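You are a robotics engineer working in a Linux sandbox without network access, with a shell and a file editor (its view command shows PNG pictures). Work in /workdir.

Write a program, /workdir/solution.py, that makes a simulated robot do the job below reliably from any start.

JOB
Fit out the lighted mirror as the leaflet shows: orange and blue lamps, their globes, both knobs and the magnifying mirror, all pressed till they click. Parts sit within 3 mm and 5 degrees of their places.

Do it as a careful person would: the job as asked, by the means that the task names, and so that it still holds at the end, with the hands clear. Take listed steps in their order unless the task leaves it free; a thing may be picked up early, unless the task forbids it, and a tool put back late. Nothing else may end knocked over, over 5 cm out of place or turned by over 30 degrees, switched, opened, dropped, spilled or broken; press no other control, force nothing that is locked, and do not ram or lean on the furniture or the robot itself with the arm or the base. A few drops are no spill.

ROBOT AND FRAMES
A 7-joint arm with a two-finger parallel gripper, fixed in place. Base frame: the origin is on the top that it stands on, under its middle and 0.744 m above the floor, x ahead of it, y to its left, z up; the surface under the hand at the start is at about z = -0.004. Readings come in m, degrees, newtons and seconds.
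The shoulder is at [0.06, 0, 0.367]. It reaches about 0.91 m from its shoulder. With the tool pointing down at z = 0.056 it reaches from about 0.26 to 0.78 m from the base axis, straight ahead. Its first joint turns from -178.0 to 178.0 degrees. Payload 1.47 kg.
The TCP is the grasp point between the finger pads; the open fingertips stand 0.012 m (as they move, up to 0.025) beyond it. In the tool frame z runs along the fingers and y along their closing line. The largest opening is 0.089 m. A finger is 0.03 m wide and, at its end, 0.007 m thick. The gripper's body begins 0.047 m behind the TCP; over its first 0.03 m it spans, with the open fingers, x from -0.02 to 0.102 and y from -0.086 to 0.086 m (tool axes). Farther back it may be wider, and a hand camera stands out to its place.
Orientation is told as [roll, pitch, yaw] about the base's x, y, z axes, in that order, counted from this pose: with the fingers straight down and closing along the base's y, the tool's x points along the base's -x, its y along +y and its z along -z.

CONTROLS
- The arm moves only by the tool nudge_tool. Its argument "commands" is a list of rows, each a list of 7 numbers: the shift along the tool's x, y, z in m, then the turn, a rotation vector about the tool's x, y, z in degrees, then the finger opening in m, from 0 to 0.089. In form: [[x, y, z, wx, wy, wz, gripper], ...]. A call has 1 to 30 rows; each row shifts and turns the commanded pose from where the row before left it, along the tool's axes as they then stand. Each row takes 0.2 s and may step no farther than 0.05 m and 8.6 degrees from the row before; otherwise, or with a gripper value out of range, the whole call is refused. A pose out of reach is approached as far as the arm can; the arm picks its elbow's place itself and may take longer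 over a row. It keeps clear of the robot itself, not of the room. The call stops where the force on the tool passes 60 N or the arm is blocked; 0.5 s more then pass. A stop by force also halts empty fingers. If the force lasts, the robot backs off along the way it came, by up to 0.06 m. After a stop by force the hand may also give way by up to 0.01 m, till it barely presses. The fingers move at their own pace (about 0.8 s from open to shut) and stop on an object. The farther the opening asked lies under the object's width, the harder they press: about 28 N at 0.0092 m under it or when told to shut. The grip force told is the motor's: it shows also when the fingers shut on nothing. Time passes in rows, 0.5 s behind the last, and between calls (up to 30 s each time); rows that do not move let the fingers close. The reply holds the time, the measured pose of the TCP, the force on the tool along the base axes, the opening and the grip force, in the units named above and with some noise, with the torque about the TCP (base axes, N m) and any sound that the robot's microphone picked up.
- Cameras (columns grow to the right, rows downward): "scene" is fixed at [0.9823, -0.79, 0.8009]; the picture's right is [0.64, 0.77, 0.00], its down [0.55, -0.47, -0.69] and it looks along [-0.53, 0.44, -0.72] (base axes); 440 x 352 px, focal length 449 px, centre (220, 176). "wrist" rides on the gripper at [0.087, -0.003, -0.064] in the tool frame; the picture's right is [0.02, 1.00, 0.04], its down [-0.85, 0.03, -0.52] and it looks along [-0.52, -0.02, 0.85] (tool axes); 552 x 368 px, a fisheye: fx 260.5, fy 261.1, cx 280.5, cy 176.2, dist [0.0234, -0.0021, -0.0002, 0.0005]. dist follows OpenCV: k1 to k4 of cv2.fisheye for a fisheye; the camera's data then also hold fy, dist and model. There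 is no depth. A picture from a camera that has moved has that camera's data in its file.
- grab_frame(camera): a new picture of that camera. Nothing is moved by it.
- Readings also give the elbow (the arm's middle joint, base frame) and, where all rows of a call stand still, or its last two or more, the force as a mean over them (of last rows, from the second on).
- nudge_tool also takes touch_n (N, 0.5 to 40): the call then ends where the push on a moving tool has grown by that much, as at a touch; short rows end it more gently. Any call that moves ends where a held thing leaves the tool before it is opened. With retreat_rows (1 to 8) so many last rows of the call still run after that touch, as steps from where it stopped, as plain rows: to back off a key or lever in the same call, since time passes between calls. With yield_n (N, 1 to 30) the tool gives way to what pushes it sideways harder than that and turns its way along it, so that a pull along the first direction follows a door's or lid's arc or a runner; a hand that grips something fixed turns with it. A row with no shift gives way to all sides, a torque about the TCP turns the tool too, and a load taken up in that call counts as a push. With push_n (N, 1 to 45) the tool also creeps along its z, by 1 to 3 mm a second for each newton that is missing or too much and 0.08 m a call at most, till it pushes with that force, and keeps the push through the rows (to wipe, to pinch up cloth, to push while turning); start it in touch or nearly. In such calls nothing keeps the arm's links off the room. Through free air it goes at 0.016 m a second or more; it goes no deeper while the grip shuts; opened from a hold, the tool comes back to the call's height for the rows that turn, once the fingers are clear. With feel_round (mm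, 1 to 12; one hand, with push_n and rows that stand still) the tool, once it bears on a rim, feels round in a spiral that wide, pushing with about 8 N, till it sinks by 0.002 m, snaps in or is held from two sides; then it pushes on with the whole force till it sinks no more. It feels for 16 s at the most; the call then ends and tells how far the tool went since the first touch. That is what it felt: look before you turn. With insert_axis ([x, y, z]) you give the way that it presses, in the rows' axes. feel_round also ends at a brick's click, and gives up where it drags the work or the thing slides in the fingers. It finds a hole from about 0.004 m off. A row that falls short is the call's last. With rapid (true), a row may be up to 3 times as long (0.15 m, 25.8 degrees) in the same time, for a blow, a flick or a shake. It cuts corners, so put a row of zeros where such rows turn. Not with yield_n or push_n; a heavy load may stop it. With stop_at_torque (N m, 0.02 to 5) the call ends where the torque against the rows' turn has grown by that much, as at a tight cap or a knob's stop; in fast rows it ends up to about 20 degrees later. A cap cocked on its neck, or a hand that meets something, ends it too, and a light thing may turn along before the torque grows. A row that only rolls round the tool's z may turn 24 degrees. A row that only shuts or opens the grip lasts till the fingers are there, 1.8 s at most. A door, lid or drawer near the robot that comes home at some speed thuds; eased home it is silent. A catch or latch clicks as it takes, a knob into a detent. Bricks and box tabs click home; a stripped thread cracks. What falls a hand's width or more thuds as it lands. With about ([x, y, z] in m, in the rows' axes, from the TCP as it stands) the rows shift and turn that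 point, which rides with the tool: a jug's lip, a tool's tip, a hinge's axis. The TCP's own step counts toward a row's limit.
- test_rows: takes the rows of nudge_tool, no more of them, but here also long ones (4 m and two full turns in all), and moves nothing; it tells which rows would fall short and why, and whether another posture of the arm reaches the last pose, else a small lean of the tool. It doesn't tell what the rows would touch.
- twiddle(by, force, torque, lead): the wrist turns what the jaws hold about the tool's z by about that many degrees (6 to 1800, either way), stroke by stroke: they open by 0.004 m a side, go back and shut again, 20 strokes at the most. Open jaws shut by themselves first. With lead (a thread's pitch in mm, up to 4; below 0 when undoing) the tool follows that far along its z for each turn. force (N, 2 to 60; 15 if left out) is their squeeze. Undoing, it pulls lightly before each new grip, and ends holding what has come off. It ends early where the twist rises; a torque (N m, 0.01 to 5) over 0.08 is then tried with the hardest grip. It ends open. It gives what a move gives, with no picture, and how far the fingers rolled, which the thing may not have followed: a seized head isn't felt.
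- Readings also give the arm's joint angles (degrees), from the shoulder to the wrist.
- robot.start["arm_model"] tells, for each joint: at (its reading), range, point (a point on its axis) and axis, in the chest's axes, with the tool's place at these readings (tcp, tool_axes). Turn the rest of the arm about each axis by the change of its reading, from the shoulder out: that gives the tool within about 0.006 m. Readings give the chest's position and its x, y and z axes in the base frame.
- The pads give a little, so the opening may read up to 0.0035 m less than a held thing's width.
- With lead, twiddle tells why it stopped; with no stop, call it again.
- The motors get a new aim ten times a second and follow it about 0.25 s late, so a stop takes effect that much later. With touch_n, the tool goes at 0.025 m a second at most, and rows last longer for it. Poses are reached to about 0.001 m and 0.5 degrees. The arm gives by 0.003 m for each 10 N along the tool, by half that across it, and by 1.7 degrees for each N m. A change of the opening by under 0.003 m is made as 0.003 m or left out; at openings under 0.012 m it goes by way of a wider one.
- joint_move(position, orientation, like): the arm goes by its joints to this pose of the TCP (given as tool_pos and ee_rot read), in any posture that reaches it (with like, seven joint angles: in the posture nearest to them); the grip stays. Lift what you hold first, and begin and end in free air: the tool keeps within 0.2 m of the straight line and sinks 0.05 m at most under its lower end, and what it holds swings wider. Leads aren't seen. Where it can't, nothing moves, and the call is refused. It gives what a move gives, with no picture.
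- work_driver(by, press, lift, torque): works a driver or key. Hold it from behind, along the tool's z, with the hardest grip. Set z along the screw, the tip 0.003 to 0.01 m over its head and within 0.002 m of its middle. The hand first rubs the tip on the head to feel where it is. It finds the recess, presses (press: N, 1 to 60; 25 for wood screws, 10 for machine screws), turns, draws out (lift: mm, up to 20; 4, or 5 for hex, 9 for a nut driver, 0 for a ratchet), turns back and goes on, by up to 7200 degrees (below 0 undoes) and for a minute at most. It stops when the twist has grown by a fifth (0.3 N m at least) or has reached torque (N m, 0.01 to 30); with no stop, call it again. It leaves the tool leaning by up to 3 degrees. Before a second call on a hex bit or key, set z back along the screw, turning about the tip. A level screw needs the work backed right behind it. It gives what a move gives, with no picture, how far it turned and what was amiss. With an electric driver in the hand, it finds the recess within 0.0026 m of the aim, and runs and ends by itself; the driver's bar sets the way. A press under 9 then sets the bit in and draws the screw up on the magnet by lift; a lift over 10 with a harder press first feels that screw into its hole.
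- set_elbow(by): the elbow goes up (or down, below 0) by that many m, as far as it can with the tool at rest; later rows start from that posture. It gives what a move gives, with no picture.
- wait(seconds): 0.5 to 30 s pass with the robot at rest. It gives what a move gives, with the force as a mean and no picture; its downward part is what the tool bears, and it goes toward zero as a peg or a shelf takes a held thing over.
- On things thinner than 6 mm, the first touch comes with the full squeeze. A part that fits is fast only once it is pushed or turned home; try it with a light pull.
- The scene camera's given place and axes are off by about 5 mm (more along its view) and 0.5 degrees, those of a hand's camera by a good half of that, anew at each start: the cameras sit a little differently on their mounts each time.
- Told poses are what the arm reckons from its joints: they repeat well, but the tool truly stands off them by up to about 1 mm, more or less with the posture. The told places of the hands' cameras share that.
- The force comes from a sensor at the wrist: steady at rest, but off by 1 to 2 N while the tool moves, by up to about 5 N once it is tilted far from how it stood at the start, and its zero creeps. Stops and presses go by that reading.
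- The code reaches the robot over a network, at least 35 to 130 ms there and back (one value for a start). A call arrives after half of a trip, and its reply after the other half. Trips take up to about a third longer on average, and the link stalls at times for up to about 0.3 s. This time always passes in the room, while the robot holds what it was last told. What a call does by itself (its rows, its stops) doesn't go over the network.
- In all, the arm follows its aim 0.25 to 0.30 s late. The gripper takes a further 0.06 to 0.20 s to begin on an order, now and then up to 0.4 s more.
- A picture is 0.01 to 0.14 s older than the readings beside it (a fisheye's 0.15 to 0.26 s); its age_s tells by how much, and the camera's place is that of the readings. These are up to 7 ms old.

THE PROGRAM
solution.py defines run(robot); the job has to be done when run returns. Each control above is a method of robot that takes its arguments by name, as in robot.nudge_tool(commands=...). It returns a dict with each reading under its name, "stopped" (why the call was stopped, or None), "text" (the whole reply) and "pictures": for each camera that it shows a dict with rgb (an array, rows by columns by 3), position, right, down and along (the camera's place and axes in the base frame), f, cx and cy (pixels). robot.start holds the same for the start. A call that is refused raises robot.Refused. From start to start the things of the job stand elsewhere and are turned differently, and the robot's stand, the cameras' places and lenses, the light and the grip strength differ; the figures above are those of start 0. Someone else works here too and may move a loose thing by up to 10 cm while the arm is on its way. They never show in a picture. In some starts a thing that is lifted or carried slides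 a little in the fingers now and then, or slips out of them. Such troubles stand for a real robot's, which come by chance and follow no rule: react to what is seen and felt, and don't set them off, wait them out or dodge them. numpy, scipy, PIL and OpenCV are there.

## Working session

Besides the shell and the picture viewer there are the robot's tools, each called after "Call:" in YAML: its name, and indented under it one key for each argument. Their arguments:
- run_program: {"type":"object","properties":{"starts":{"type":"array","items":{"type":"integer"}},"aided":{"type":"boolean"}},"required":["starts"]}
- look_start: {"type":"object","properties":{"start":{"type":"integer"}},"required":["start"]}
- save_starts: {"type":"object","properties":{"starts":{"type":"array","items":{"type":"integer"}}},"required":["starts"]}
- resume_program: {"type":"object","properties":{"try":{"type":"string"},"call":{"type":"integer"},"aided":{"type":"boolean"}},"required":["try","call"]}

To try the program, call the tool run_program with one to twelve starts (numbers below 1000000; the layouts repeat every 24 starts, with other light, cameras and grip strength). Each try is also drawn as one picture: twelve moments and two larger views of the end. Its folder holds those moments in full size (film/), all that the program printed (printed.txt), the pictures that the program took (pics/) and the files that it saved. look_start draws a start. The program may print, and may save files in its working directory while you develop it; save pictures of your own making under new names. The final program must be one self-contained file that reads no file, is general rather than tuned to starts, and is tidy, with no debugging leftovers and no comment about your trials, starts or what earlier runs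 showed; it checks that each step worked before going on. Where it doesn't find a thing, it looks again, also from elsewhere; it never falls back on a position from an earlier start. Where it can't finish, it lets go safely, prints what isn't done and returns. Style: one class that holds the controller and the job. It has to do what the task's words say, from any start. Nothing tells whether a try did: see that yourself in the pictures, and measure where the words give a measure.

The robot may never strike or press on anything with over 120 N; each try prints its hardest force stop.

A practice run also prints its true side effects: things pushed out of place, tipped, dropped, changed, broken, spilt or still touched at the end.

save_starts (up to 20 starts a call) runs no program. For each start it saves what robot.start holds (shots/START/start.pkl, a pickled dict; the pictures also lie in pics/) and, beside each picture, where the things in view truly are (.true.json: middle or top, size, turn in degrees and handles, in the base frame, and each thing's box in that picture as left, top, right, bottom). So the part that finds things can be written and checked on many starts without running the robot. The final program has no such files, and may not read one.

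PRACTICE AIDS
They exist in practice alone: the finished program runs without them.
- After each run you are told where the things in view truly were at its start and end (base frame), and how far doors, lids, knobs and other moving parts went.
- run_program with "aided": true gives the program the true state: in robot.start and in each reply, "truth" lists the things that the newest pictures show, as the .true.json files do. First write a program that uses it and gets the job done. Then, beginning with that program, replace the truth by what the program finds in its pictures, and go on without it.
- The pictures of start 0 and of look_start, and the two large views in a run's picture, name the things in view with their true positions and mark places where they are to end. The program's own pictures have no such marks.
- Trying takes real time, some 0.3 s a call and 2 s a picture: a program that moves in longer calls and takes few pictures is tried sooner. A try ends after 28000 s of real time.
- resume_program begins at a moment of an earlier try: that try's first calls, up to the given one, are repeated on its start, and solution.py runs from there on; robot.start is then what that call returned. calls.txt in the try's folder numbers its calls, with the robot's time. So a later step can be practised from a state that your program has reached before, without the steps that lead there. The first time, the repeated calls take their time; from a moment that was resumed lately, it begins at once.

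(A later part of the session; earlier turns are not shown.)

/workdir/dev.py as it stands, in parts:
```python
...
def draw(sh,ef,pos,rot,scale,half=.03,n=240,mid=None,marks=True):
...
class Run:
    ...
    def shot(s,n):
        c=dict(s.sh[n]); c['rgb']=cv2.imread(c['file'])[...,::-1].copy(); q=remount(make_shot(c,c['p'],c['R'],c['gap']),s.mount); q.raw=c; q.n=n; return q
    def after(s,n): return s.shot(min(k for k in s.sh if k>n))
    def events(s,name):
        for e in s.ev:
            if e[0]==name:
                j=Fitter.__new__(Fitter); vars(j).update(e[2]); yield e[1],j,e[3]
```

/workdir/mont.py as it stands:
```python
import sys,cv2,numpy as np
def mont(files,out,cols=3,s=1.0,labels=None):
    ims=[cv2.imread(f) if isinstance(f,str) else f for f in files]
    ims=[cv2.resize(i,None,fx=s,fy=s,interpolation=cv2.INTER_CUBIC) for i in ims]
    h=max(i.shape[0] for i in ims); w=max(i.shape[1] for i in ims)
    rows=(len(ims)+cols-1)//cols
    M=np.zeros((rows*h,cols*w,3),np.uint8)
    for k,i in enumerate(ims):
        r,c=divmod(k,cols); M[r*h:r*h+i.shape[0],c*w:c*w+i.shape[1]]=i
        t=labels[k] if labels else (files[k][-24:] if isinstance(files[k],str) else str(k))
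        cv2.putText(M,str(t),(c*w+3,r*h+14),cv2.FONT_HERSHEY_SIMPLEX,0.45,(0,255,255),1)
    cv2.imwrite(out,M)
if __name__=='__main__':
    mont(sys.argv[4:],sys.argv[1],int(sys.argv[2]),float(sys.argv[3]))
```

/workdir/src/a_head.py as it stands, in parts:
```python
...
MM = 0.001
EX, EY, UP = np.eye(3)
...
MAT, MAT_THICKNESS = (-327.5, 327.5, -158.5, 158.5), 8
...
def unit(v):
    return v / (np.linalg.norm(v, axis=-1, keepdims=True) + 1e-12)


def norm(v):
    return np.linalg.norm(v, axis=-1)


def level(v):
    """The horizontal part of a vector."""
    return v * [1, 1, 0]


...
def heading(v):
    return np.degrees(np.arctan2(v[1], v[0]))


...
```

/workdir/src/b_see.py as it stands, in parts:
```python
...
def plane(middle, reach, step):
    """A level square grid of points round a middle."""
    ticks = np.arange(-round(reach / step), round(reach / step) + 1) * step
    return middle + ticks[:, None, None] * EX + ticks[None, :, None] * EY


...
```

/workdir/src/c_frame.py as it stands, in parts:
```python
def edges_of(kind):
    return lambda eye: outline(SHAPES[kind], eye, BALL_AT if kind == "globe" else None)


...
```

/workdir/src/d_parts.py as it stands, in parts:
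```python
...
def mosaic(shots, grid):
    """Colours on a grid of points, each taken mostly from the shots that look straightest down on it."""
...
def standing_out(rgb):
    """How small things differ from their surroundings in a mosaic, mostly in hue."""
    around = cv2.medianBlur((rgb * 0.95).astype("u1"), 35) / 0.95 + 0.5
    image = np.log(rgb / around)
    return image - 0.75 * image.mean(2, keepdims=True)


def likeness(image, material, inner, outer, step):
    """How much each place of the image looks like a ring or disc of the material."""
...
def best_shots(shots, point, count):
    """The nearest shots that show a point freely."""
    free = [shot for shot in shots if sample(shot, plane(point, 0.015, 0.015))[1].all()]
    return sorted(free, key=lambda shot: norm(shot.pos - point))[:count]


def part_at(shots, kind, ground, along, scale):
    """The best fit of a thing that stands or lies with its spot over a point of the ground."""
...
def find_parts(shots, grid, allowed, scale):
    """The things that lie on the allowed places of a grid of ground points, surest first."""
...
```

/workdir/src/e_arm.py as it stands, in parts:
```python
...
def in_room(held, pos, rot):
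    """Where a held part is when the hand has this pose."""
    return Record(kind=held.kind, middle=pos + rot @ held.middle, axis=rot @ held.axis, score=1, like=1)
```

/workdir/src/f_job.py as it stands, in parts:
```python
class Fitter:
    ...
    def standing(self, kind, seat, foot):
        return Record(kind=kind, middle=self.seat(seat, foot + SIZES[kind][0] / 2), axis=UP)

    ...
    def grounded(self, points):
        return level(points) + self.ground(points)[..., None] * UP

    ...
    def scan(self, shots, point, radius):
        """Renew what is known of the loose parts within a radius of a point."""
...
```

```bash
cd /workdir
cat > moves.py <<'E'
from dev import *
for name in sys.argv[1:]:
    r=Run(name); print(name); seen=[]; last=None
    for n,c in r.sh.items():
        for t in c['truth'] or []:
            p=np.array(t['centre'])
            if t['name']=='mirror frame':
                if last is not None and norm(p-last[0])>.006: print(' ',n,'frame moved',(p-last[0])*1e3,t['yaw']-last[1])
                last=p,t['yaw']
            elif n>130 and p[2]<.04 and all(norm(p-q)>.003 for q in seen): print(' ',n,t['name'],p*1e3,'tilt',t['tilt'])
            seen.append(p)
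E
python3 moves.py 022_start0 022_start1 022_start12 | head -30 ; for s in 0 12; do grep -B3 "isn't where it was" runs/022_start$s/log.txt | grep -e approach -e fit_part | tr -s ' '| cut -c1-120; done; tail -4 runs/022_start22/log.txt; grep -B3 '! approach' runs/022_start12/log.txt | tr -s ' ' | cut -c1-200 | grep -v -e '^--' -e '! approach' | head -30
```

```text
022_start0
  249 warm lamp [406. -34.  11.] tilt 91
  994 lamp globe [ 382. -509.   21.] tilt 92
022_start1
  199 warm lamp [428. -35.  12.] tilt 91
  311 frame moved [105. -11.  26.] -11.0
  314 frame moved [-11. -68.  56.] 6.0
  321 frame moved [-142.  170.  -72.] -5.0
  321 warm lamp [427. -24.  12.] tilt 90
  321 lamp globe [ 301. -135.   16.] tilt 117
  346 frame moved [ 32. 114.  19.] 16.0
  346 lamp globe [ 664. -463.   27.] tilt 0
  346 cool lamp [495.  87.  12.] tilt 91
  346 lamp globe [ 652. -355.   27.] tilt 0
  346 lamp globe [ 387. -350.   27.] tilt 0
  346 cool lamp [488. 219.   5.] tilt 91
  346 lamp globe [ 440. -465.   27.] tilt 0
  346 cool lamp [1201. -257. -726.] tilt 121
  346 warm lamp [434. 210.   5.] tilt 91
  346 cool lamp [673. 309. -79.] tilt 44
  346 lamp globe [ 359. -256.   27.] tilt 0
  349 frame moved [  2. -13. -18.] -1.0
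  349 cool lamp [496.  83.  12.] tilt 91
  349 cool lamp [1183. -239. -735.] tilt 91
  349 cool lamp [1158.  128. -735.] tilt 91
022_start12
  339 warm lamp [ 195. -602.    1.] tilt 91
  508 warm lamp [ 253. -661.    9.] tilt 91
  594 cool lamp [ 481. -266.    9.] tilt 91
 423 681 < approach pose[464.1 108.9 25.6] yaw-123 pitch-24 roll0 gap26 cost0.8 room4.3
 425 682 fit fit_part [-2.1 -3.3 -3.4] 0.0deg s0.72
 598 1017 < approach pose[ 483.7 -486.7 42.1] yaw-180 pitch0 roll0 gap49 cost0.1 room18.0
 600 1019 fit fit_part [2.5 0. 3.9] 0.0deg s0.75
 840 1471 < approach pose[ 328. -226.3 38.9] yaw-180 pitch0 roll0 gap49 cost0.2 room5.5
 842 1473 fit fit_part [-3.1 -0.5 -4.8] 0.0deg s0.67
 859 1491 < approach pose[ 353.4 -650.1 30.6] yaw87 pitch29 roll0 gap49 cost0.6 room10.0
 861 1492 fit fit_part [ 0.1 3.4 -6.9] 0.0deg s0.69
1058 2078 < approach pose[511.8 99.1 24.6] yaw-255 pitch0 roll0 gap35 cost0.1 room7.8
1060 2080 fit fit_part [-0.6 2.4 -4.6] 0.0deg s0.82
1074 2094 < approach pose[511.9 99. 24.5] yaw-225 pitch0 roll0 gap35 cost0.2 room7.7
1076 2095 fit fit_part [-1.6 1.6 -4.3] 0.0deg s0.82
 284 457 < approach pose[ 340.9 -102.8 34.4] yaw-29 pitch-24 roll-11 gap26 cost5.1 room3.6
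 286 458 fit fit_part [ 4.5 -3.1 -4. ] 0.0deg s0.78
 678 965 < approach pose[ 380.5 -101.1 30.9] yaw2 pitch-24 roll0 gap26 cost1.3 room4.4
 680 966 fit fit_part [ 3.2 0.4 -2.7] 0.0deg s0.79
  86  102     REFUSED joint_move it found no way there; nothing moved [-42.9 -47.1  -3.4 161.2  -1.1  70.5  14.9]
  86  102    ! approach no clear pose is in reach
  86  102   ! look_at no clear pose is in reach
  86  102  ! survey no clear pose is in reach
 139 222 > approach [pose[ 338. -114.4 34.4] yaw-24 pitch-24 roll11 gap26 cost3.3 room4.3]
 140 224 . joint [ 287.1 -152.8 384.6] F [ 0.2 0.1 -0.3] g26.9 [-19 -39 -7 140 -9 81 -53] 
 140 224 REFUSED joint_move it found no way there; nothing moved [-22.8 -45.9 -3.7 146.6 -5.5 72.8 -96.7]
 303 475 . joint [ 297.8 -141.2 382.7] F [0.2 0.4 0.2] g26.0 [ 11 -43 -26 139 -23 86 -8] 
 304 477 . joint [ 309.7 -129.1 382.6] F [ 0.3 -0.3 -0.2] g26.0 [ 95 73 -135 144 32 84 -42] 
 304 477 REFUSED joint_move it found no way there; nothing moved [ 76.4 -45.4 -43.4 146.6 116.5 -89. -92.4]
 557 792 . joint [281.8 14.1 375.3] F [ 0.3 -0.5 -0.9] g27.1 [ 32 -46 7 152 -30 91 76] 
 558 792 . joint [300.2 7.2 375.8] F [ 0.3 -0.5 -1.5] g27.1 [ 18 -66 18 164 -27 73 67] 
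 558 792 REFUSED joint_move it found no way there; nothing moved [ 9.8 10.2 19. 168.4 -97.6 46.3 159.1]
 610 856 < pick True
 610 856 > insert [blue lamp, [-35.5, 91.5], 0]
 610 856 > approach []
 702 992 < pick False
 702 992 > lay_down [blue lamp, [35.5, 91.5], 0]
 702 993 > approach []
 703 994 . nudge [521.6 -60.4 106.7] F [ 0.8 -0.2 -0.7] g14.5 
 703 994 > lay_down [blue lamp, [35.5, 91.5], 0]
 703 995 > approach []
 703 995 ! lay_down no clear pose is in reach
 703 995 > insert [blue lamp, [35.5, 91.5], 0]
 703 995 > approach []
 704 996 . nudge [521.5 -60.3 126.8] F [ 0.4 0.1 -1.1] g14.5 
 704 996 > lay_down [blue lamp, [35.5, 91.5], 0]
 704 997 > approach []
 704 997 ! lay_down no clear pose is in reach
 704 997 > insert [blue lamp, [35.5, 91.5], 0]
 704 997 > approach []
 705 998 . nudge [521.9 -60.4 146.4] F [ 0.8 -0.2 -0.9] g14.5 
 705 998 > lay_down [blue lamp, [35.5, 91.5], 0]
 705 998 > approach []
```

```bash
cd /workdir && awk '$1>=256 && $1<=309' runs/022_start1/log.txt | grep -v -e '> approach' -e ' shot ' -e '\. joint' -e look_at -e 'g88' | tr -s ' ' | cut -c1-140 | tail -32; echo; grep -e '< locate' -e '! pick' -e '< pick' -e '> lay_down' runs/022_start12/log.txt | tr -s ' ' | cut -c1-100 | head -36
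```

```text
 271 434 . nudge [ 557.2 -369.2 92.2] F [ 0. -0.3 5.4] g0.0 
 272 436 . nudge [ 556.8 -369.1 92.2] F [0.3 0. 9.8] g0.0 
 273 439 . nudge [ 556.3 -369.2 92.1] F [ 1. -0.4 13.5] g0.0 
 274 441 . nudge [ 555.9 -368.9 91.9] F [ 0.5 -0.5 18.2] g0.0 
 275 444 . nudge [ 556.3 -369.2 91.9] F [ 0.2 0.1 23.7] g0.0 
 276 446 . nudge [ 556.2 -369.2 91. ] F [ 0.2 0.6 27.2] g0.0 heard: snap
 277 448 . nudge [ 553.5 -367. 110.7] F [0.1 0. 0. ] g0.0 
 277 448 > fit_step [orange lamp, [106, -43.1], 0]
 277 448 > pick [orange lamp, [106, -43.1], 0]
 277 448 > locate orange lamp
 280 452 < approach pose[352.7 -28.2 131.3] yaw-180 pitch-5 roll0 gap89 cost5.5 room20.0
 288 457 > scan [shot282, shot285, shot288] [345.7 -80.2 12.6] 0.07
 288 457 > scan [shot282, shot285, shot288] [345.7 -80.2 12.6] 0.15
 288 460 magnifier@[339.2 6.8 15.9] ax[ 0 0 100] s0.92 l0.48
 288 460 orange lamp@[ 410.6 -156.5 48.2] ax[ -9 -1 100] s0.89 l0.79
 288 460 globe@[ 352.9 -221.7 25.8] ax[ 0 0 100] s0.78 l0.46
 291 465 < approach pose[ 417.6 -104.5 166.8] yaw-180 pitch-5 roll0 gap89 cost5.1 room20.0
 299 470 > scan [shot293, shot296, shot299] [ 410.6 -156.5 48.2] 0.07
 299 471 orange lamp@[ 410.8 -156.2 48.8] ax[-9 -8 99] s0.92 l0.80
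 299 471 < locate [orange lamp@[ 410.8 -156.2 48.8] ax[-9 -8 99] s0.92 l0.80, [shot293, shot296, shot299]]
 300 473 . nudge [ 337.3 -159.6 167.7] F [0.1 0.2 0.2] g26.4 
 302 474 < approach pose[ 409.9 -158.5 76.5] yaw-181 pitch0 roll-4 gap26 cost0.1 room4.4
 304 475 fit fit_part [-1.8 0.4 -3.1] 0.0deg s0.87
 304 475 fit fit_part [-0.1 0.1 -0.1] 0.0deg s0.94
 305 477 . nudge [ 410.6 -158.3 83.9] F [-0.1 -0.1 0. ] g26.4 
 306 478 . nudge [ 409.8 -158.9 76.9] F [-0.1 0.1 0.1] g26.4 
 307 479 . nudge [ 409.8 -157.6 76.8] F [0.4 2.8 0.4] g14.7 
 308 485 . nudge [ 409.2 -157.7 127.4] F [-2.5 2.9 -7. ] g14.1 
 308 485 < pick True
 308 485 > insert [orange lamp, [106, -43.1], 0]
 309 488 < approach pose[ 551.2 -151.3 78. ] yaw-165 pitch-4 roll0 gap22 cost0.2 room11.4
 309 488 > look_in_hand

 138 220 < locate [orange lamp@[ 348.4 -113.3 9.5] ax[-90 42 -7] s0.81 l0.75, [shot132, shot135, sho
 140 224 ! pick no clear pose is in reach
 153 236 < locate [orange lamp@[ 260.1 -114.1 9.3] ax[84 54 -2] s0.85 l0.68, [shot147, shot150, shot
 164 250 < pick True
 193 295 < locate [orange lamp@[ 486.1 -153. 8.8] ax[-86 -51 3] s0.88 l0.67, [shot187, shot190, shot
 206 312 < pick True
 234 355 < locate [orange lamp@[ 533. -135.3 8.8] ax[ 35 -94 -4] s0.81 l0.70, [shot228, shot231, sho
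 243 368 < pick True
 279 451 < locate [orange lamp@[ 348.5 -113.2 9.1] ax[-88 47 -6] s0.84 l0.75, [shot273, shot276, sho
 286 458 ! pick the part isn't where it was
 300 470 < locate [orange lamp@[ 348.5 -113. 10. ] ax[-91 40 -10] s0.79 l0.73, [shot294, shot297, sh
 304 477 ! pick no clear pose is in reach
 317 488 < locate [orange lamp@[ 348.6 -113.2 9.6] ax[-91 42 -7] s0.80 l0.73, [shot311, shot314, sho
 327 500 < pick False
 327 500 > lay_down [orange lamp, [106, -43.1], 0]
 355 539 < locate [orange lamp@[ 195.3 -602.3 0.2] ax[-31 -95 -5] s0.80 l0.83, [shot349, shot352, sh
 355 539 ! pick there is no room for the fingers
 366 549 < locate [orange lamp@[ 195.1 -602.1 -0.5] ax[-30 -95 -1] s0.81 l0.83, [shot360, shot363, s
 376 560 ! pick the fingers didn't get down to the part
 391 574 < locate [orange lamp@[ 195.1 -602.1 0.1] ax[-30 -95 -2] s0.82 l0.82, [shot385, shot388, sh
 401 586 ! pick the fingers didn't get down to the part
 417 602 < locate [orange lamp@[ 195.1 -602.1 -0. ] ax[-29 -96 -2] s0.81 l0.82, [shot411, shot414, s
 424 611 ! pick the fingers didn't get down to the part
 436 621 < locate [orange lamp@[ 195.1 -602.2 0.7] ax[-32 -95 -7] s0.80 l0.82, [shot430, shot433, sh
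 443 629 ! pick the fingers didn't get down to the part
 455 640 < locate [orange lamp@[ 195.4 -602.1 1.1] ax[-31 -94 -11] s0.79 l0.82, [shot449, shot452, s
 465 653 ! pick the fingers didn't get down to the part
 480 667 < locate [orange lamp@[ 195.1 -602.2 -0.5] ax[-30 -95 1] s0.81 l0.82, [shot474, shot477, sh
 491 681 < pick False
 491 681 > lay_down [orange lamp, [106, -43.1], 0]
 514 716 < locate [orange lamp@[ 253.1 -659.8 7.7] ax[89 45 3] s0.82 l0.66, [shot508, shot511, shot5
 523 730 < pick True
 553 785 < locate [blue lamp@[308.9 -6.6 1.2] ax[-79 60 -11] s0.79 l0.87, [shot547, shot550, shot553
 558 792 ! pick no clear pose is in reach
 571 805 < locate [blue lamp@[268. -38.1 0.9] ax[-99 -10 -10] s0.73 l0.89, [shot565, shot568, shot57
 581 817 < pick False
```

```bash
cd /workdir && cat >> dev.py <<'E'
COL={'orange lamp':(0,128,255),'blue lamp':(255,0,0),'black knob':(0,0,0),'globe':(0,255,0),'red knob':(0,0,255),'magnifier':(255,0,255)}
def mapview(r,j,step=.002,upto=135):
    S=[r.shot(k) for k in list(r.sh)[::2] if k<upto]; F=j.frame
    g=level(F.pos)+(plane(0,.58,step)[:,int(.33/step):int(1.0/step)]@F.rot.T).transpose(1,0,2)[::-1]
    im=(mosaic(S,g)*.85).astype('u1')[...,::-1].copy(); px=lambda p:tuple((((p-g[0,0])@F.rot)[:2]*[1,-1]/step).astype(int).tolist())
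    for p in j.cloud: cv2.circle(im,px(p),1+int(p[2]>.06),cv2.applyColorMap(np.uint8([[np.clip(p[2]/.3*255,0,255)]]),cv2.COLORMAP_JET)[0,0].tolist(),-1)
    if j.mat: cv2.polylines(im,[np.array([px(j.mat.pos+j.mat.rot@[MAT[a],MAT[b],0]*MM*F.scale) for a,b in ((0,2),(0,3),(1,3),(1,2))])],True,(0,255,255))
    for p in j.parts: cv2.circle(im,px(p.middle),int(.02/step),COL[p.kind]); cv2.line(im,px(p.middle+p.axis*.02),px(p.middle+p.axis*.035),COL[p.kind])
    return im
E
cat > t15.py <<'E'
from dev import *
ims=[]
for nm in ('022_start12','022_start1'):
    r=Run(nm); n,j,a=next(r.events('pick')); ims.append(mapview(r,j))
ims+=[r.shot(282).raw['rgb'][...,::-1]]
mont(ims,'v/a.png',3)
n,j,a=[e for e in r.events('scan') if e[0]==288][0]; S=[r.shot(k) for k in a[0]]
g=j.grounded(plane(a[1],.1,.0015)); rgb=mosaic(S,g+.007*UP); L=likeness(standing_out(rgb),'orange',0,8,1.5); k=np.unravel_index(L.argmax(),L.shape); print(L.max(),g[k],-np.diff(np.log(cv2.GaussianBlur(rgb,(0,0),2)))[k])
print(part_at(S,'orange lamp',g[k],25,j.frame.scale)); print(j.cloud[norm(level(j.cloud-g[k]))<.02])
E
python3 t15.py; tail -22 runs/022_start22/log.txt | tr -s ' ' | cut -c1-150 | head -14
```

```text
0.7666445619316695 [ 0.41 -0.16  0.03] [0.4  1.01]
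namespace(kind='orange lamp', middle=array([ 0.41, -0.16,  0.05]), axis=array([-0.09, -0.01,  1.  ]), score=np.float64(0.8897739599633475))
[]
 76 93 shot 76
 76 93 < look_at [shot70, shot73, shot76]
 76 93 > look_at [162.7 10.1 1.4] 0.32 [[0, 0.04], [0.04, -0.04]]
 76 94 > approach [pose[215.8 20.4 328.1] yaw-180 pitch-5 roll0 gap89 cost7.5 room17.1..68]
 77 95 . joint [318.6 -9.1 284.1] F [ 0.3 -0.1 0.2] g88.8 [ -2 -38 -2 157 2 64 38] 
 78 96 . joint [216.3 20.5 328.7] F [0. 0.1 0.1] g88.8 [ 6 -65 0 161 0 89 6] 
 78 96 < approach pose[215.8 20.4 328.1] yaw-180 pitch-5 roll0 gap89 cost7.5 room17.1
 80 97 shot 80
 81 98 . nudge [215.6 -20. 328.6] F [ 0.2 -0.2 0.4] g88.8 
 83 99 shot 83
 84 100 . nudge [256. 20.7 327.9] F [0.1 0. 0.1] g88.8 
 86 101 shot 86
 86 101 < look_at [shot80, shot83, shot86]
 86 101 > look_at [ 174.5 -316.3 1.4] 0.32 [[0, 0.04], [0.04, -0.04]]
```

View /workdir/v/a.png

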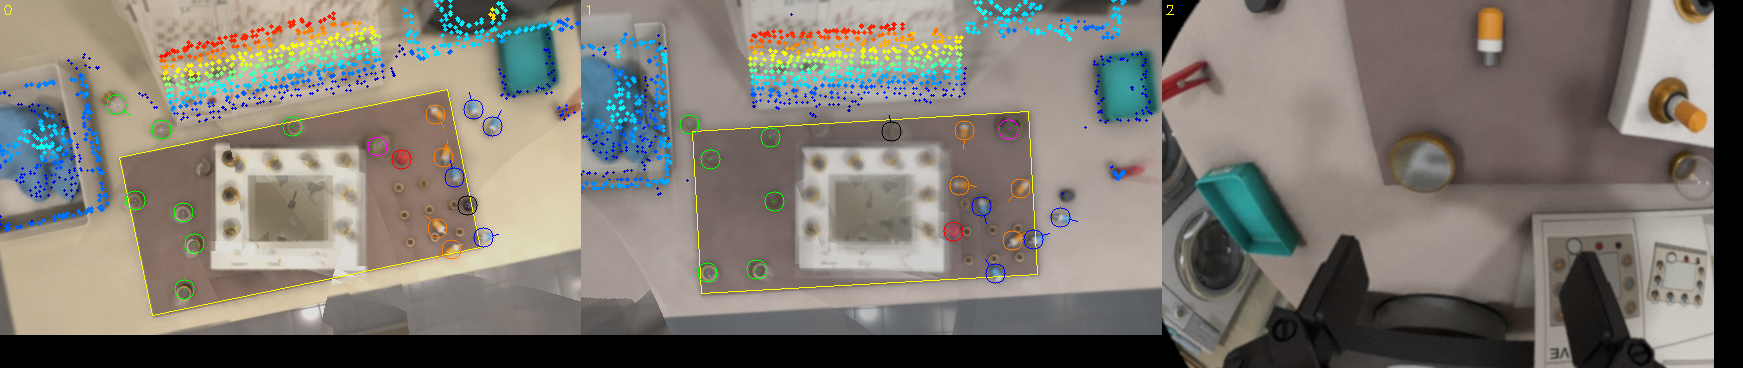

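```bash
cd /workdir && cat > t15.py <<'E'
from dev import *
r=Run('022_start1')
n,j,a=[e for e in r.events('scan') if e[0]==288][0]; S=[r.shot(k) for k in a[0]]
g=j.grounded(plane(a[1],.1,.0015)); rgb=mosaic(S,g+.007*UP); L=likeness(standing_out(rgb),'orange',0,8,1.5)*(norm(g-a[1])<.04); k=np.unravel_index(L.argmax(),L.shape); print(L.max(),g[k],-np.diff(np.log(cv2.GaussianBlur(rgb,(0,0),2)))[k])
print(len(best_shots(S,g[k],4)),part_at(S,'orange lamp',g[k],25,j.frame.scale))
for p in find_parts(S,g,norm(g-a[1])<.07,j.frame.scale): print(p)
E
python3 t15.py; awk '$1>=327 && $1<=337' runs/022_start12/log.txt | tr -s ' ' | cut -c1-150 | tail -12;  tail -8 runs/022_start22/log.txt | tr -s ' ' | cut -c1-150 | head -5
```

```text
0.19699881158060747 [ 0.33 -0.11  0.01] [0.14 0.05]
3 namespace(kind='orange lamp', middle=array([ 0.32, -0.12,  0.  ]), axis=array([0.08, 0.99, 0.09]), score=np.float64(0.10867473310473495))
namespace(kind='globe', middle=array([0.34, 0.  , 0.02]), axis=array([-0.62,  0.65,  0.44]), score=np.float64(0.5485428662750039), like=np.float64(0.16768672358816178))
 331 507 < approach pose[ 263.2 -609.3 26.3] yaw29 pitch-4 roll0 gap22 cost1.9 room2.7
 332 509 . nudge [ 263. -609.6 67. ] F [ 0.8 -0.2 0.2] g14.5 STOP
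 333 511 . nudge [ 262.9 -609.9 68.3] F [ 0.3 -1.1 2.4] g23.2 
 334 513 . nudge [ 263.1 -609.4 117. ] F [ 0.5 0.1 -0.3] g23.2 
 334 513 > pick [orange lamp, [106, -43.1], 0]
 334 513 > locate orange lamp
 334 513 > look_at [ 255.4 -614. 49.3] 0.19 [[0, 0.11], [-0.08, -0.055]]
 335 514 . nudge [ 263.6 -609.7 117.2] F [ 0.4 0.1 -0.3] g88.3 
 335 514 > approach [pose[ 275.4 -662.5 168. ] yaw29 pitch-5 roll0 gap89 cost5.1 room20.0..86]
 336 515 . joint [ 275.9 -662.6 168. ] F [ 0.4 0.1 -0.1] g88.3 [-72 59 -2 52 7 69 73] 
 337 516 . joint [ 276.1 -662.4 168. ] F [ 0.4 0.3 -0.3] g88.3 [-72 59 -2 52 7 69 73] 
 337 516 < approach pose[ 275.4 -662.5 168. ] yaw29 pitch-5 roll0 gap89 cost5.1 room20.0
 86 101 > approach [pose[ 191.7 -325.5 239.7] yaw-240 pitch-5 roll0 gap89 cost5.3 room20.0..134]
 86 102 REFUSED joint_move it found no way there; nothing moved [-38.7 -46.2 -2.9 160.7 -3.3 70.4 -9. ]
 86 102 REFUSED joint_move it found no way there; nothing moved [-40.9 -46. -3.2 160.6 -2.2 70.4 2.8]
 86 102 REFUSED joint_move it found no way there; nothing moved [-36.7 -47.6 -2.6 161.5 -4.4 70.4 -21.2]
 86 102 REFUSED joint_move it found no way there; nothing moved [-42.9 -47.1 -3.4 161.2 -1.1 70.5 14.9]
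```

```bash
cd /workdir && cat > ev.py <<'E'
"""ev.py survey|close RUN.. : redo logged scans with the current code and compare with the truth"""
import os; os.environ['OMP_NUM_THREADS']=os.environ['OPENBLAS_NUM_THREADS']='1'
from dev import *
from multiprocessing import Pool
NAME={'warm lamp':'orange lamp','cool lamp':'blue lamp','lamp globe':'globe'}
def kind_of(t):
    n=t['name']; return NAME.get(n) or ('magnifier' if 'magn' in n else 'red knob' if 'tone' in n else 'black knob' if 'dimmer' in n else None)
def work(name):
    cv2.setNumThreads(1); r=Run(name); out=[]; rows=[]
    for n,j,a in r.events('scan'):
        if (a[2]>.3)!=(sys.argv[1]=='survey'): continue
        S=[r.shot(k) for k in a[0]]; T=[]
        for s in S[::-1]:
            T+=[t for t in s.raw['truth'] if kind_of(t) and all(t['name']!=u['name'] or norm(np.subtract(t['centre'],u['centre']))>.003 for u in T)]
        T=[t for t in T if not any(d[0]==kind_of(t) and norm(j.standing(*d).middle-t['centre'])<.012 for d in j.done)]
        t0=time.time(); F=j.scan(S,a[1],a[2]); used=[]
        for t in T:
            c=np.array(t['centre']); d=norm(level(c-a[1])); m=[p for p in F if p.kind==kind_of(t) and norm(p.middle-c)<.007]; used+=m
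            if m:
                p=m[0]; tilt=np.degrees(np.arccos(p.axis[2]))-t['tilt']; rows.append((p.kind,d,*(p.middle-c)*1e3,tilt,(heading(p.axis)-t['yaw'])%180-90 if t['tilt']>40 else 0,p.score,p.like,t['tilt']))
                if abs(tilt)>15: out.append('%d POSE %s %s true tilt %d got %d d%d'%(n,p.kind,c*1e3,t['tilt'],tilt+t['tilt'],d*1e3))
            elif d<a[2]-.02: out.append('%d MISS %s %s tilt %d d%d'%(n,kind_of(t),c*1e3,t['tilt'],d*1e3))
        out+=['%d FALSE %s %s az%.1f s%.2f l%.2f'%(n,p.kind,(p.middle*1e3).round(),p.axis[2],p.score,p.like) for p in F if not any(p is u for u in used)]
    return name,out,rows
if __name__=='__main__':
    R=[]
    for name,out,rows in Pool(2).map(work,sys.argv[2:],1):
        R+=rows
        for o in out: print(name[-3:],o)
    for k in sorted({r[0] for r in R}):
        X=np.array([r[1:] for r in R if r[0]==k and (r[1]<.02 or sys.argv[1]=='survey')])
        if len(X): print(k,len(X),'mean',X[:,1:6].mean(0),'sd',X[:,1:6].std(0),'score',np.percentile(X[:,6],[0,10,50]),'like',np.percentile(X[:,7],[0,10,50]))
E
python3 - <<'E'
from dev import *
r=Run('022_start0'); print({t['name'] for c in r.sh.values() for t in c['truth']})
print([t for t in r.after(1050).raw['truth'] if 'knob' in t['name'] or 'magn' in t['name']])
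print([(t['name'],t['centre'],t['yaw']) for t in r.shot(max(r.sh)).raw['truth']][:3])
E
time python3 ev.py survey 022_start0 022_start1 022_start12; time python3 ev.py close 022_start0 022_start1 022_start12
```

```text
{'lamp globe', 'mirror frame', 'cool lamp', 'warm lamp'}
[]
[('mirror frame', [0.485, -0.269, 0.022], 94.0), ('warm lamp', [0.385, -0.169, 0.047], 72.0), ('lamp globe', [0.522, -0.159, 0.052], 22.0)]
rt0 130 FALSE red knob [512.  99.   5.] az1.0 s0.95 l0.69
rt0 130 FALSE black knob [473.  43.  12.] az1.0 s0.92 l0.54
rt0 130 FALSE red knob [399. 145.   3.] az1.0 s0.83 l0.65
rt0 130 FALSE magnifier [ 366. -111.   15.] az1.0 s0.82 l0.42
rt0 130 FALSE globe [ 349. -407.   23.] az1.0 s0.73 l0.62
rt1 126 MISS globe [ 352. -221.   27.] tilt 0 d114
rt1 126 MISS globe [ 350. -372.   27.] tilt 0 d152
rt1 126 FALSE magnifier [340.   7.  17.] az1.0 s0.94 l0.46
rt1 126 FALSE red knob [549. -96.  16.] az1.0 s0.93 l0.73
rt1 126 FALSE globe [ 500. -456.   27.] az1.0 s0.89 l0.50
rt1 126 FALSE black knob [ 353. -226.   13.] az-0.4 s0.81 l0.66
t12 127 MISS globe [ 276. -586.   23.] tilt 0 d172
t12 127 FALSE red knob [ 337. -197.   13.] az1.0 s0.95 l0.70
t12 127 FALSE black knob [454. -86.  10.] az1.0 s0.90 l0.57
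t12 127 FALSE magnifier [ 302. -239.   14.] az1.0 s0.88 l0.46
t12 127 FALSE globe [ 183. -656.   13.] az1.0 s0.75 l0.62
blue lamp 12 mean [ 0.13  0.41  0.15  0.84 -6.6 ] sd [ 0.6   0.85  1.15  4.19 18.26] score [0.65 0.67 0.76] like [0.77 0.77 0.85]
globe 18 mean [ 0.18 -0.4  -1.08 -0.33  0.48] sd [0.74 0.87 1.28 0.97 1.52] score [0.68 0.77 0.81] like [0.21 0.26 0.44]
orange lamp 12 mean [ 0.59  0.01  0.81 -0.12 -1.23] sd [0.96 0.94 1.12 6.78 5.67] score [0.73 0.79 0.83] like [0.6  0.67 0.77]
rt0 141 FALSE black knob [473.  45.  13.] az1.0 s0.82 l0.41
rt0 182 FALSE red knob [399. 143.   2.] az1.0 s0.61 l0.70
rt0 228 FALSE black knob [ 475. -130.   19.] az1.0 s0.55 l0.31
rt0 419 FALSE red knob [512.  99.   4.] az1.0 s0.91 l0.66
rt0 419 FALSE black knob [473.  44.  13.] az0.5 s0.83 l0.40
rt0 485 FALSE orange lamp [ 526. -164.   48.] az1.0 s0.90 l0.79
rt0 554 FALSE red knob [512.  99.   5.] az1.0 s0.93 l0.62
rt0 554 FALSE black knob [473.  44.  13.] az1.0 s0.85 l0.39
rt0 655 FALSE globe [ 350. -407.   23.] az1.0 s0.71 l0.53
rt0 1055 FALSE red knob [512.  99.   5.] az1.0 s0.93 l0.84
rt0 1055 FALSE black knob [472.  44.  12.] az1.0 s0.89 l0.52
rt0 1072 FALSE red knob [512.  99.   5.] az1.0 s0.93 l0.83
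rt0 1072 FALSE black knob [473.  44.  12.] az1.0 s0.90 l0.54
rt0 1087 FALSE red knob [512.  99.   4.] az1.0 s0.93 l0.86
rt0 1087 FALSE black knob [473.  44.  12.] az1.0 s0.91 l0.58
rt0 1131 FALSE black knob [473.  44.  13.] az1.0 s0.87 l0.48
rt0 1176 FALSE magnifier [ 367. -111.   16.] az1.0 s0.95 l0.34
rt0 1176 FALSE black knob [ 396. -129.   21.] az1.0 s0.57 l0.34
rt1 288 MISS orange lamp [428. -35.  12.] tilt 91 d93
rt1 288 FALSE magnifier [339.   7.  16.] az1.0 s0.92 l0.48
rt1 288 FALSE orange lamp [ 411. -157.   48.] az1.0 s0.89 l0.79
rt1 299 FALSE orange lamp [ 411. -156.   49.] az1.0 s0.92 l0.80
rt1 324 POSE orange lamp [ 489. -286.   56.] true tilt 3 got 71 d77
t12 355 FALSE globe [ 182. -657.   14.] az1.0 s0.79 l0.72
t12 366 FALSE globe [ 182. -657.   14.] az1.0 s0.78 l0.71
t12 391 FALSE globe [ 182. -657.   14.] az1.0 s0.78 l0.72
t12 417 FALSE globe [ 183. -657.   14.] az1.0 s0.79 l0.73
t12 436 FALSE globe [ 182. -657.   14.] az1.0 s0.79 l0.71
t12 455 FALSE globe [ 183. -657.   14.] az1.0 s0.79 l0.72
t12 480 FALSE globe [ 183. -657.   14.] az1.0 s0.78 l0.70
t12 674 FALSE black knob [453. -86.  10.] az1.0 s0.90 l0.53
blue lamp 12 mean [ 0.19 -0.16  0.61  2.76 -4.63] sd [ 0.46  0.6   0.52  2.9  18.57] score [0.73 0.74 0.79] like [0.71 0.73 0.81]
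globe 11 mean [-0.44 -0.74 -0.79 -0.5   0.01] sd [0.44 0.97 1.63 0.94 0.23] score [0.62 0.69 0.82] like [0.17 0.18 0.43]
orange lamp 26 mean [ 0.19 -0.02  0.15  0.53 -0.57] sd [0.47 0.58 0.86 3.18 4.34] score [0.78 0.79 0.81] like [0.66 0.68 0.77]
real	0m40.838s
user	0m50.561s
sys	0m0.780s

real	0m56.680s
user	1m28.442s
sys	0m0.332s
```

```bash
cd /workdir && cat >> dev.py <<'E'
def crops(r,shots,c,k=4,half=.032,n=130):
    c=np.array(c)*MM; S=best_shots([r.shot(i) for i in shots],c,k); ims=[draw(s,edges_of('globe'),c,np.eye(3),1,half,n,c,False) for s in S]
    return ims+[np.zeros((n,n,3),'u1')]*(k-len(ims))
E
cat > t15.py <<'E'
from dev import *
ims=[]
for nm,n0,cs in (('022_start1',126,[(352,-221,20),(350,-372,20),(373,-468,20),(470,125,5)]),('022_start12',127,[(276,-586,15),(183,-656,10),(454,-86,10),(117,-734,11)]),('022_start0',130,[(399,145,3),(512,99,5),(473,43,12),(366,-111,15)]),('022_start0',1131,[(473,43,12)]),('022_start0',1087,[(512,99,5)]),('022_start0',655,[(350,-407,15)])):
    r=Run(nm); n,j,a=[e for e in r.events('scan') if e[0]==n0][0]
    for c in cs: ims+=crops(r,a[0],c)
mont(ims,'v/a.png',12,1,[' ']*len(ims))
E
python3 t15.py
```

```text
(no output)
```

View /workdir/v/a.png

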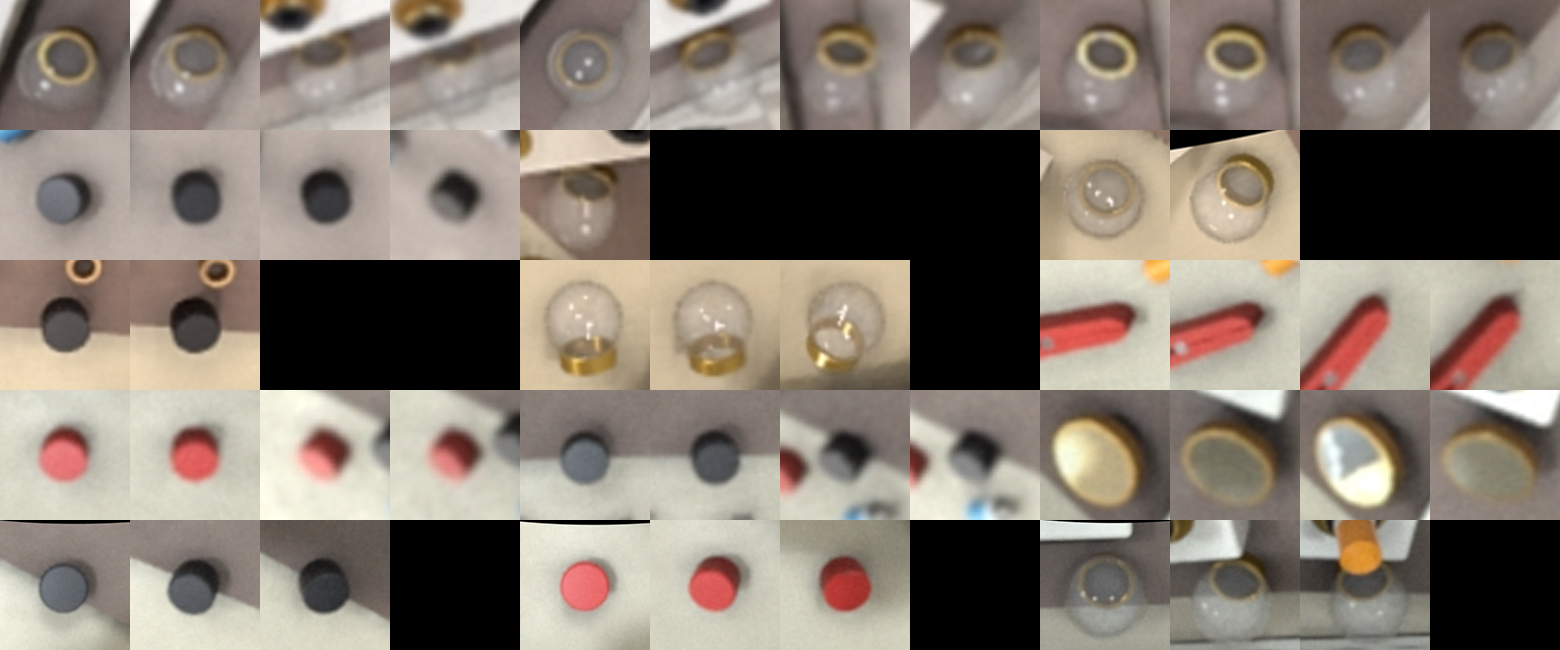

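```bash
cd /workdir && cat > ih.py <<'E'
from dev import *
for nm in sys.argv[1:]:
    r=Run(nm); print(nm)
    for n,j,a in r.events('look_in_hand'):
        s=r.after(n); p=in_room(j.held,s.raw['p'],s.raw['R']); t=min(s.raw['truth'],key=lambda t:norm(p.middle-t['centre'])); d=(t['centre']-p.middle)
        if norm(d)<.02 and n<1100 and not (nm[-2:]=='t1' and n>300): print(n,p.kind,'pitch %d'%np.degrees(np.arcsin(s.raw['R'][2,0])),'d(level x,y,up)',(np.array([d@unit(np.cross(UP,s.raw['R'][:,1])),d@s.raw['R'][:,1],d[2]])*1e3).round(1),'tilt',t['tilt'],'gap',j.gap)
print(t)
E
python3 ih.py 022_start0 022_start1 022_start12;  awk '$1>=245 && $1<=263' runs/022_start1/log.txt | grep -v -e '> approach' -e ' shot ' -e look_at -e 'g88' | tr -s ' ' | cut -c1-140 | tail -18
```

```text
022_start0
158 orange lamp pitch -52 d(level x,y,up) [-2.1  0.4  0.4] tilt 3 gap 0.0135
197 orange lamp pitch -53 d(level x,y,up) [ 0.1  0.3 -0. ] tilt 5 gap 0.0135
269 orange lamp pitch 64 d(level x,y,up) [ 0.1  0.1 -1.8] tilt 1 gap 0.0135
343 orange lamp pitch 63 d(level x,y,up) [ 0.8 -0.5 -2.4] tilt 3 gap 0.0135
387 blue lamp pitch 61 d(level x,y,up) [-0.6  0.4 -0.7] tilt 4 gap 0.0135
456 blue lamp pitch -49 d(level x,y,up) [-1.2  0.4 -0.5] tilt 0 gap 0.0135
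525 blue lamp pitch 64 d(level x,y,up) [ 0.4  0.2 -1. ] tilt 2 gap 0.014
568 blue lamp pitch -54 d(level x,y,up) [ 0.6 -0.4 -0.9] tilt 5 gap 0.014
623 globe pitch 0 d(level x,y,up) [-0.3 -0.2 -1.9] tilt 0 gap 0.0365
711 globe pitch 29 d(level x,y,up) [ 0.4 -1.   2.8] tilt 1 gap 0.038
759 globe pitch 14 d(level x,y,up) [ 0.6 -0.8  2.6] tilt 0 gap 0.036
805 globe pitch 42 d(level x,y,up) [0.  0.5 3.4] tilt 0 gap 0.038
886 globe pitch 0 d(level x,y,up) [-0.5 -1.   1. ] tilt 0 gap 0.0367
930 globe pitch 0 d(level x,y,up) [-0.2 -0.1  1.3] tilt 0 gap 0.0385
1016 globe pitch 63 d(level x,y,up) [ 0.7  0.2 -0.1] tilt 4 gap 0.0355
022_start1
151 orange lamp pitch -46 d(level x,y,up) [-1.8  0.   0.9] tilt 6 gap 0.0141
217 orange lamp pitch 63 d(level x,y,up) [0.3 0.1 0.1] tilt 4 gap 0.0143
259 orange lamp pitch -44 d(level x,y,up) [-0.7 -0.1 -0. ] tilt 5 gap 0.0143
022_start12
169 orange lamp pitch 66 d(level x,y,up) [ 1.2 -0.6  0.3] tilt 0 gap 0.014
210 orange lamp pitch -33 d(level x,y,up) [-0.7 -0.1 -0.7] tilt 3 gap 0.014
246 orange lamp pitch 67 d(level x,y,up) [ 1.  0. -1.] tilt 1 gap 0.014
527 orange lamp pitch 62 d(level x,y,up) [-1.   0.4 -0.5] tilt 4 gap 0.014
643 blue lamp pitch -53 d(level x,y,up) [-1.9  0.6  0.3] tilt 5 gap 0.0145
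{'name': 'cool lamp', 'centre': [0.288, -0.447, 0.096], 'size': [0.015, 0.015, 0.035], 'yaw': 154.0, 'tilt': 5, 'foot_top_z': [0.077, 0.114]}
 250 398 < approach pose[559.3 27.8 37.5] yaw-230 pitch41 roll0 gap26 cost6.5 room1.2
 252 399 fit fit_part [-0.3 -0.3 0.4] 0.0deg s0.82
 252 399 fit fit_part [-0.2 -0.3 0.2] 1.4deg s0.86
 253 401 . nudge [560.1 27.7 44.3] F [ 0.3 -0.5 0.6] g26.4 
 254 402 . nudge [559. 27.7 36.7] F [ 0.3 -0.4 0.5] g26.4 
 255 404 . nudge [559.1 27.8 37.9] F [ 0.5 -1. 1.1] g14.3 
 256 406 . nudge [558.2 27. 87.5] F [ 0.1 -0.4 0.4] g14.3 
 256 406 < pick True
 256 406 > insert [orange lamp, [-106, -43.1], 0]
 257 408 . joint [ 551.4 -110.5 93.7] F [0. 0. 0.2] g14.3 [ 2 34 -5 113 -37 45 114] 
 258 410 . joint [ 545.5 -249. 100.3] F [ 0.2 0.8 -0.3] g14.3 [-28 42 0 92 2 59 85] 
 259 412 . joint [ 538.7 -387. 107.1] F [-0.5 0.1 0.8] g14.3 [-56 51 4 84 47 61 52] 
 259 412 < approach pose[ 539.4 -386.9 57.2] yaw45 pitch-44 roll0 gap22 cost3.9 room1.4
 259 412 > look_in_hand
 261 414 fit fit_frame [0.1 0.3 0. ] 0.1deg s0.86
 261 414 < inhand orange lamp [-7.2 3.5 7.3] [-9.8 3.1 9.7] 0.57
 262 416 . nudge [ 539.8 -386.4 72.3] F [-0.5 -0.1 0.6] g14.3 
 263 421 . nudge [ 539.9 -386.9 59.2] F [-0.4 0. 0.9] g14.3 STOP
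```

```bash
cd /workdir && cat runs/02[123]_*/log.txt | grep 'first touch' | sed 's/.*first touch: //' | cut -c1-150; cat runs/022_start1/log.txt | grep -B1 '! approach the part has left' | head -1 | cut -c1-250; grep -B2 -A1 'first touch: .*-0.000[0-9]\]\|first touch: .* 0.0\]\|first touch: .* 0.000.\]' runs/022_start0/log.txt | tr -s ' ' | cut -c1-75
```

```text
[0.0005, 0.0016, -0.0086] heard: snap stopped in row 5: it sank and bears again, or is held from two sides; the commanded pose is now the measured one
[-0.0008, -0.0009, -0.01] heard: snap stopped in row 5: it sank and bears again, or is held from two sides; the commanded pose is now the measured one
[-0.0013, 0.0024, -0.0083] stopped in row 5: it sank and bears again, or is held from two sides; the commanded pose is now the measured one
[-0.0006, 0.0028, -0.0071] stopped in row 5: it sank and bears again, or is held from two sides; the commanded pose is now the measured one
[-0.0007, 0.0016, -0.0065] stopped in row 5: it sank and bears again, or is held from two sides; the commanded pose is now the measured one
[-0.0018, 0.0048, -0.0001]
[0.0055, 0.0041, -0.001]
[0.0013, -0.0008, -0.0009]
[-0.0013, 0.0006, -0.0069] stopped in row 5: it sank and bears again, or is held from two sides; the commanded pose is now the measured one
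[-0.0025, 0.0033, 0.0002] stopped in row 5: it sank and bears again, or is held from two sides; the commanded pose is now the measured one
[-0.004, 0.0012, 0.0] stops so far: 1
[-0.0018, -0.0034, -0.0085] stopped in row 5: it sank and bears again, or is held from two sides; the commanded pose is now the measured one
[-0.003, 0.0034, -0.0008] stopped in row 5: it sank and bears again, or is held from two sides; the commanded pose is now the measured one
[-0.0011, 0.0001, -0.0011] heard: snap stopped in row 5: it sank and bears again, or is held from two sides; the commanded pose is now the measured on
[-0.0026, -0.0038, -0.0088] stopped in row 5: it sank and bears again, or is held from two sides; the commanded pose is now the measured one
[-0.0005, 0.0005, -0.0056] stopped in row 5: it sank and bears again, or is held from two sides; the commanded pose is now the measured one
[-0.0013, 0.0026, -0.0079] stopped in row 5: it sank and bears again, or is held from two sides; the commanded pose is now the measured one
 315  497        . joint [ 529.5 -219.5  396.3] F [0.1 0.5 6.4] g0.0 [-24   9   0  93  -1  79 -11]  STOP heard: thud stopped: the held thing left the tool; the commanded pose is now the measured one
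 390 588 . nudge [ 422.5 -324.2 76. ] F [ 0.2 -2.3 3.4] g13.5 
 391 592 . nudge [ 422.6 -324.7 69.6] F [-0.2 -2.4 3.8] g13.5 STOP
 392 637 . nudge [ 420.2 -319.8 63.7] F [-6.7 -6.8 13.9] g13.5 the tool wen
 393 640 . nudge [ 420.2 -319.7 63.7] F [ 0. -2.5 3.4] g22.7 
--
 571 929 . nudge [ 450.7 -143.8 75.3] F [ 0.4 -1.8 -2.9] g14.0 
 572 933 . nudge [ 450.8 -143. 68.6] F [ 0.6 -1.7 -2.6] g14.0 STOP
 573 976 . nudge [ 452.3 -143.2 60.2] F [1.3 0.1 5.2] g14.0 the tool went s
 574 979 . nudge [ 452.2 -143.3 60.3] F [ 0.6 -1.6 -2.6] g22.7 
--
 933 1654 . nudge [ 473.2 -381.3 83.9] F [ 0.1 -0.1 0.2] g38.5 
 934 1662 . nudge [ 473.9 -381.3 72.5] F [0.2 0.1 0.3] g38.5 STOP
 935 1700 . nudge [ 471.4 -378.1 66. ] F [ 0.2 -0.8 0.2] g38.5 STOP the too
 936 1707 . nudge [ 471.4 -378.1 65.9] F [ 0.1 -0.5 -0.1] g44.7 
--
1100 2125 . nudge [ 581.2 -283.9 72.2] F [ 0.5 -0.4 0. ] g22.7 stops so far
1101 2134 . nudge [ 581.5 -284.3 66.7] F [ 0. -0.4 0.3] g22.7 STOP stops so
1102 2257 . nudge [ 577.6 -283.2 58.6] F [3.9 5.7 8.5] g22.7 the tool went 
1103 2265 . nudge [ 577.4 -283. 58.6] F [ 0.3 -0.5 0.2] g32.0 stops so far:
```

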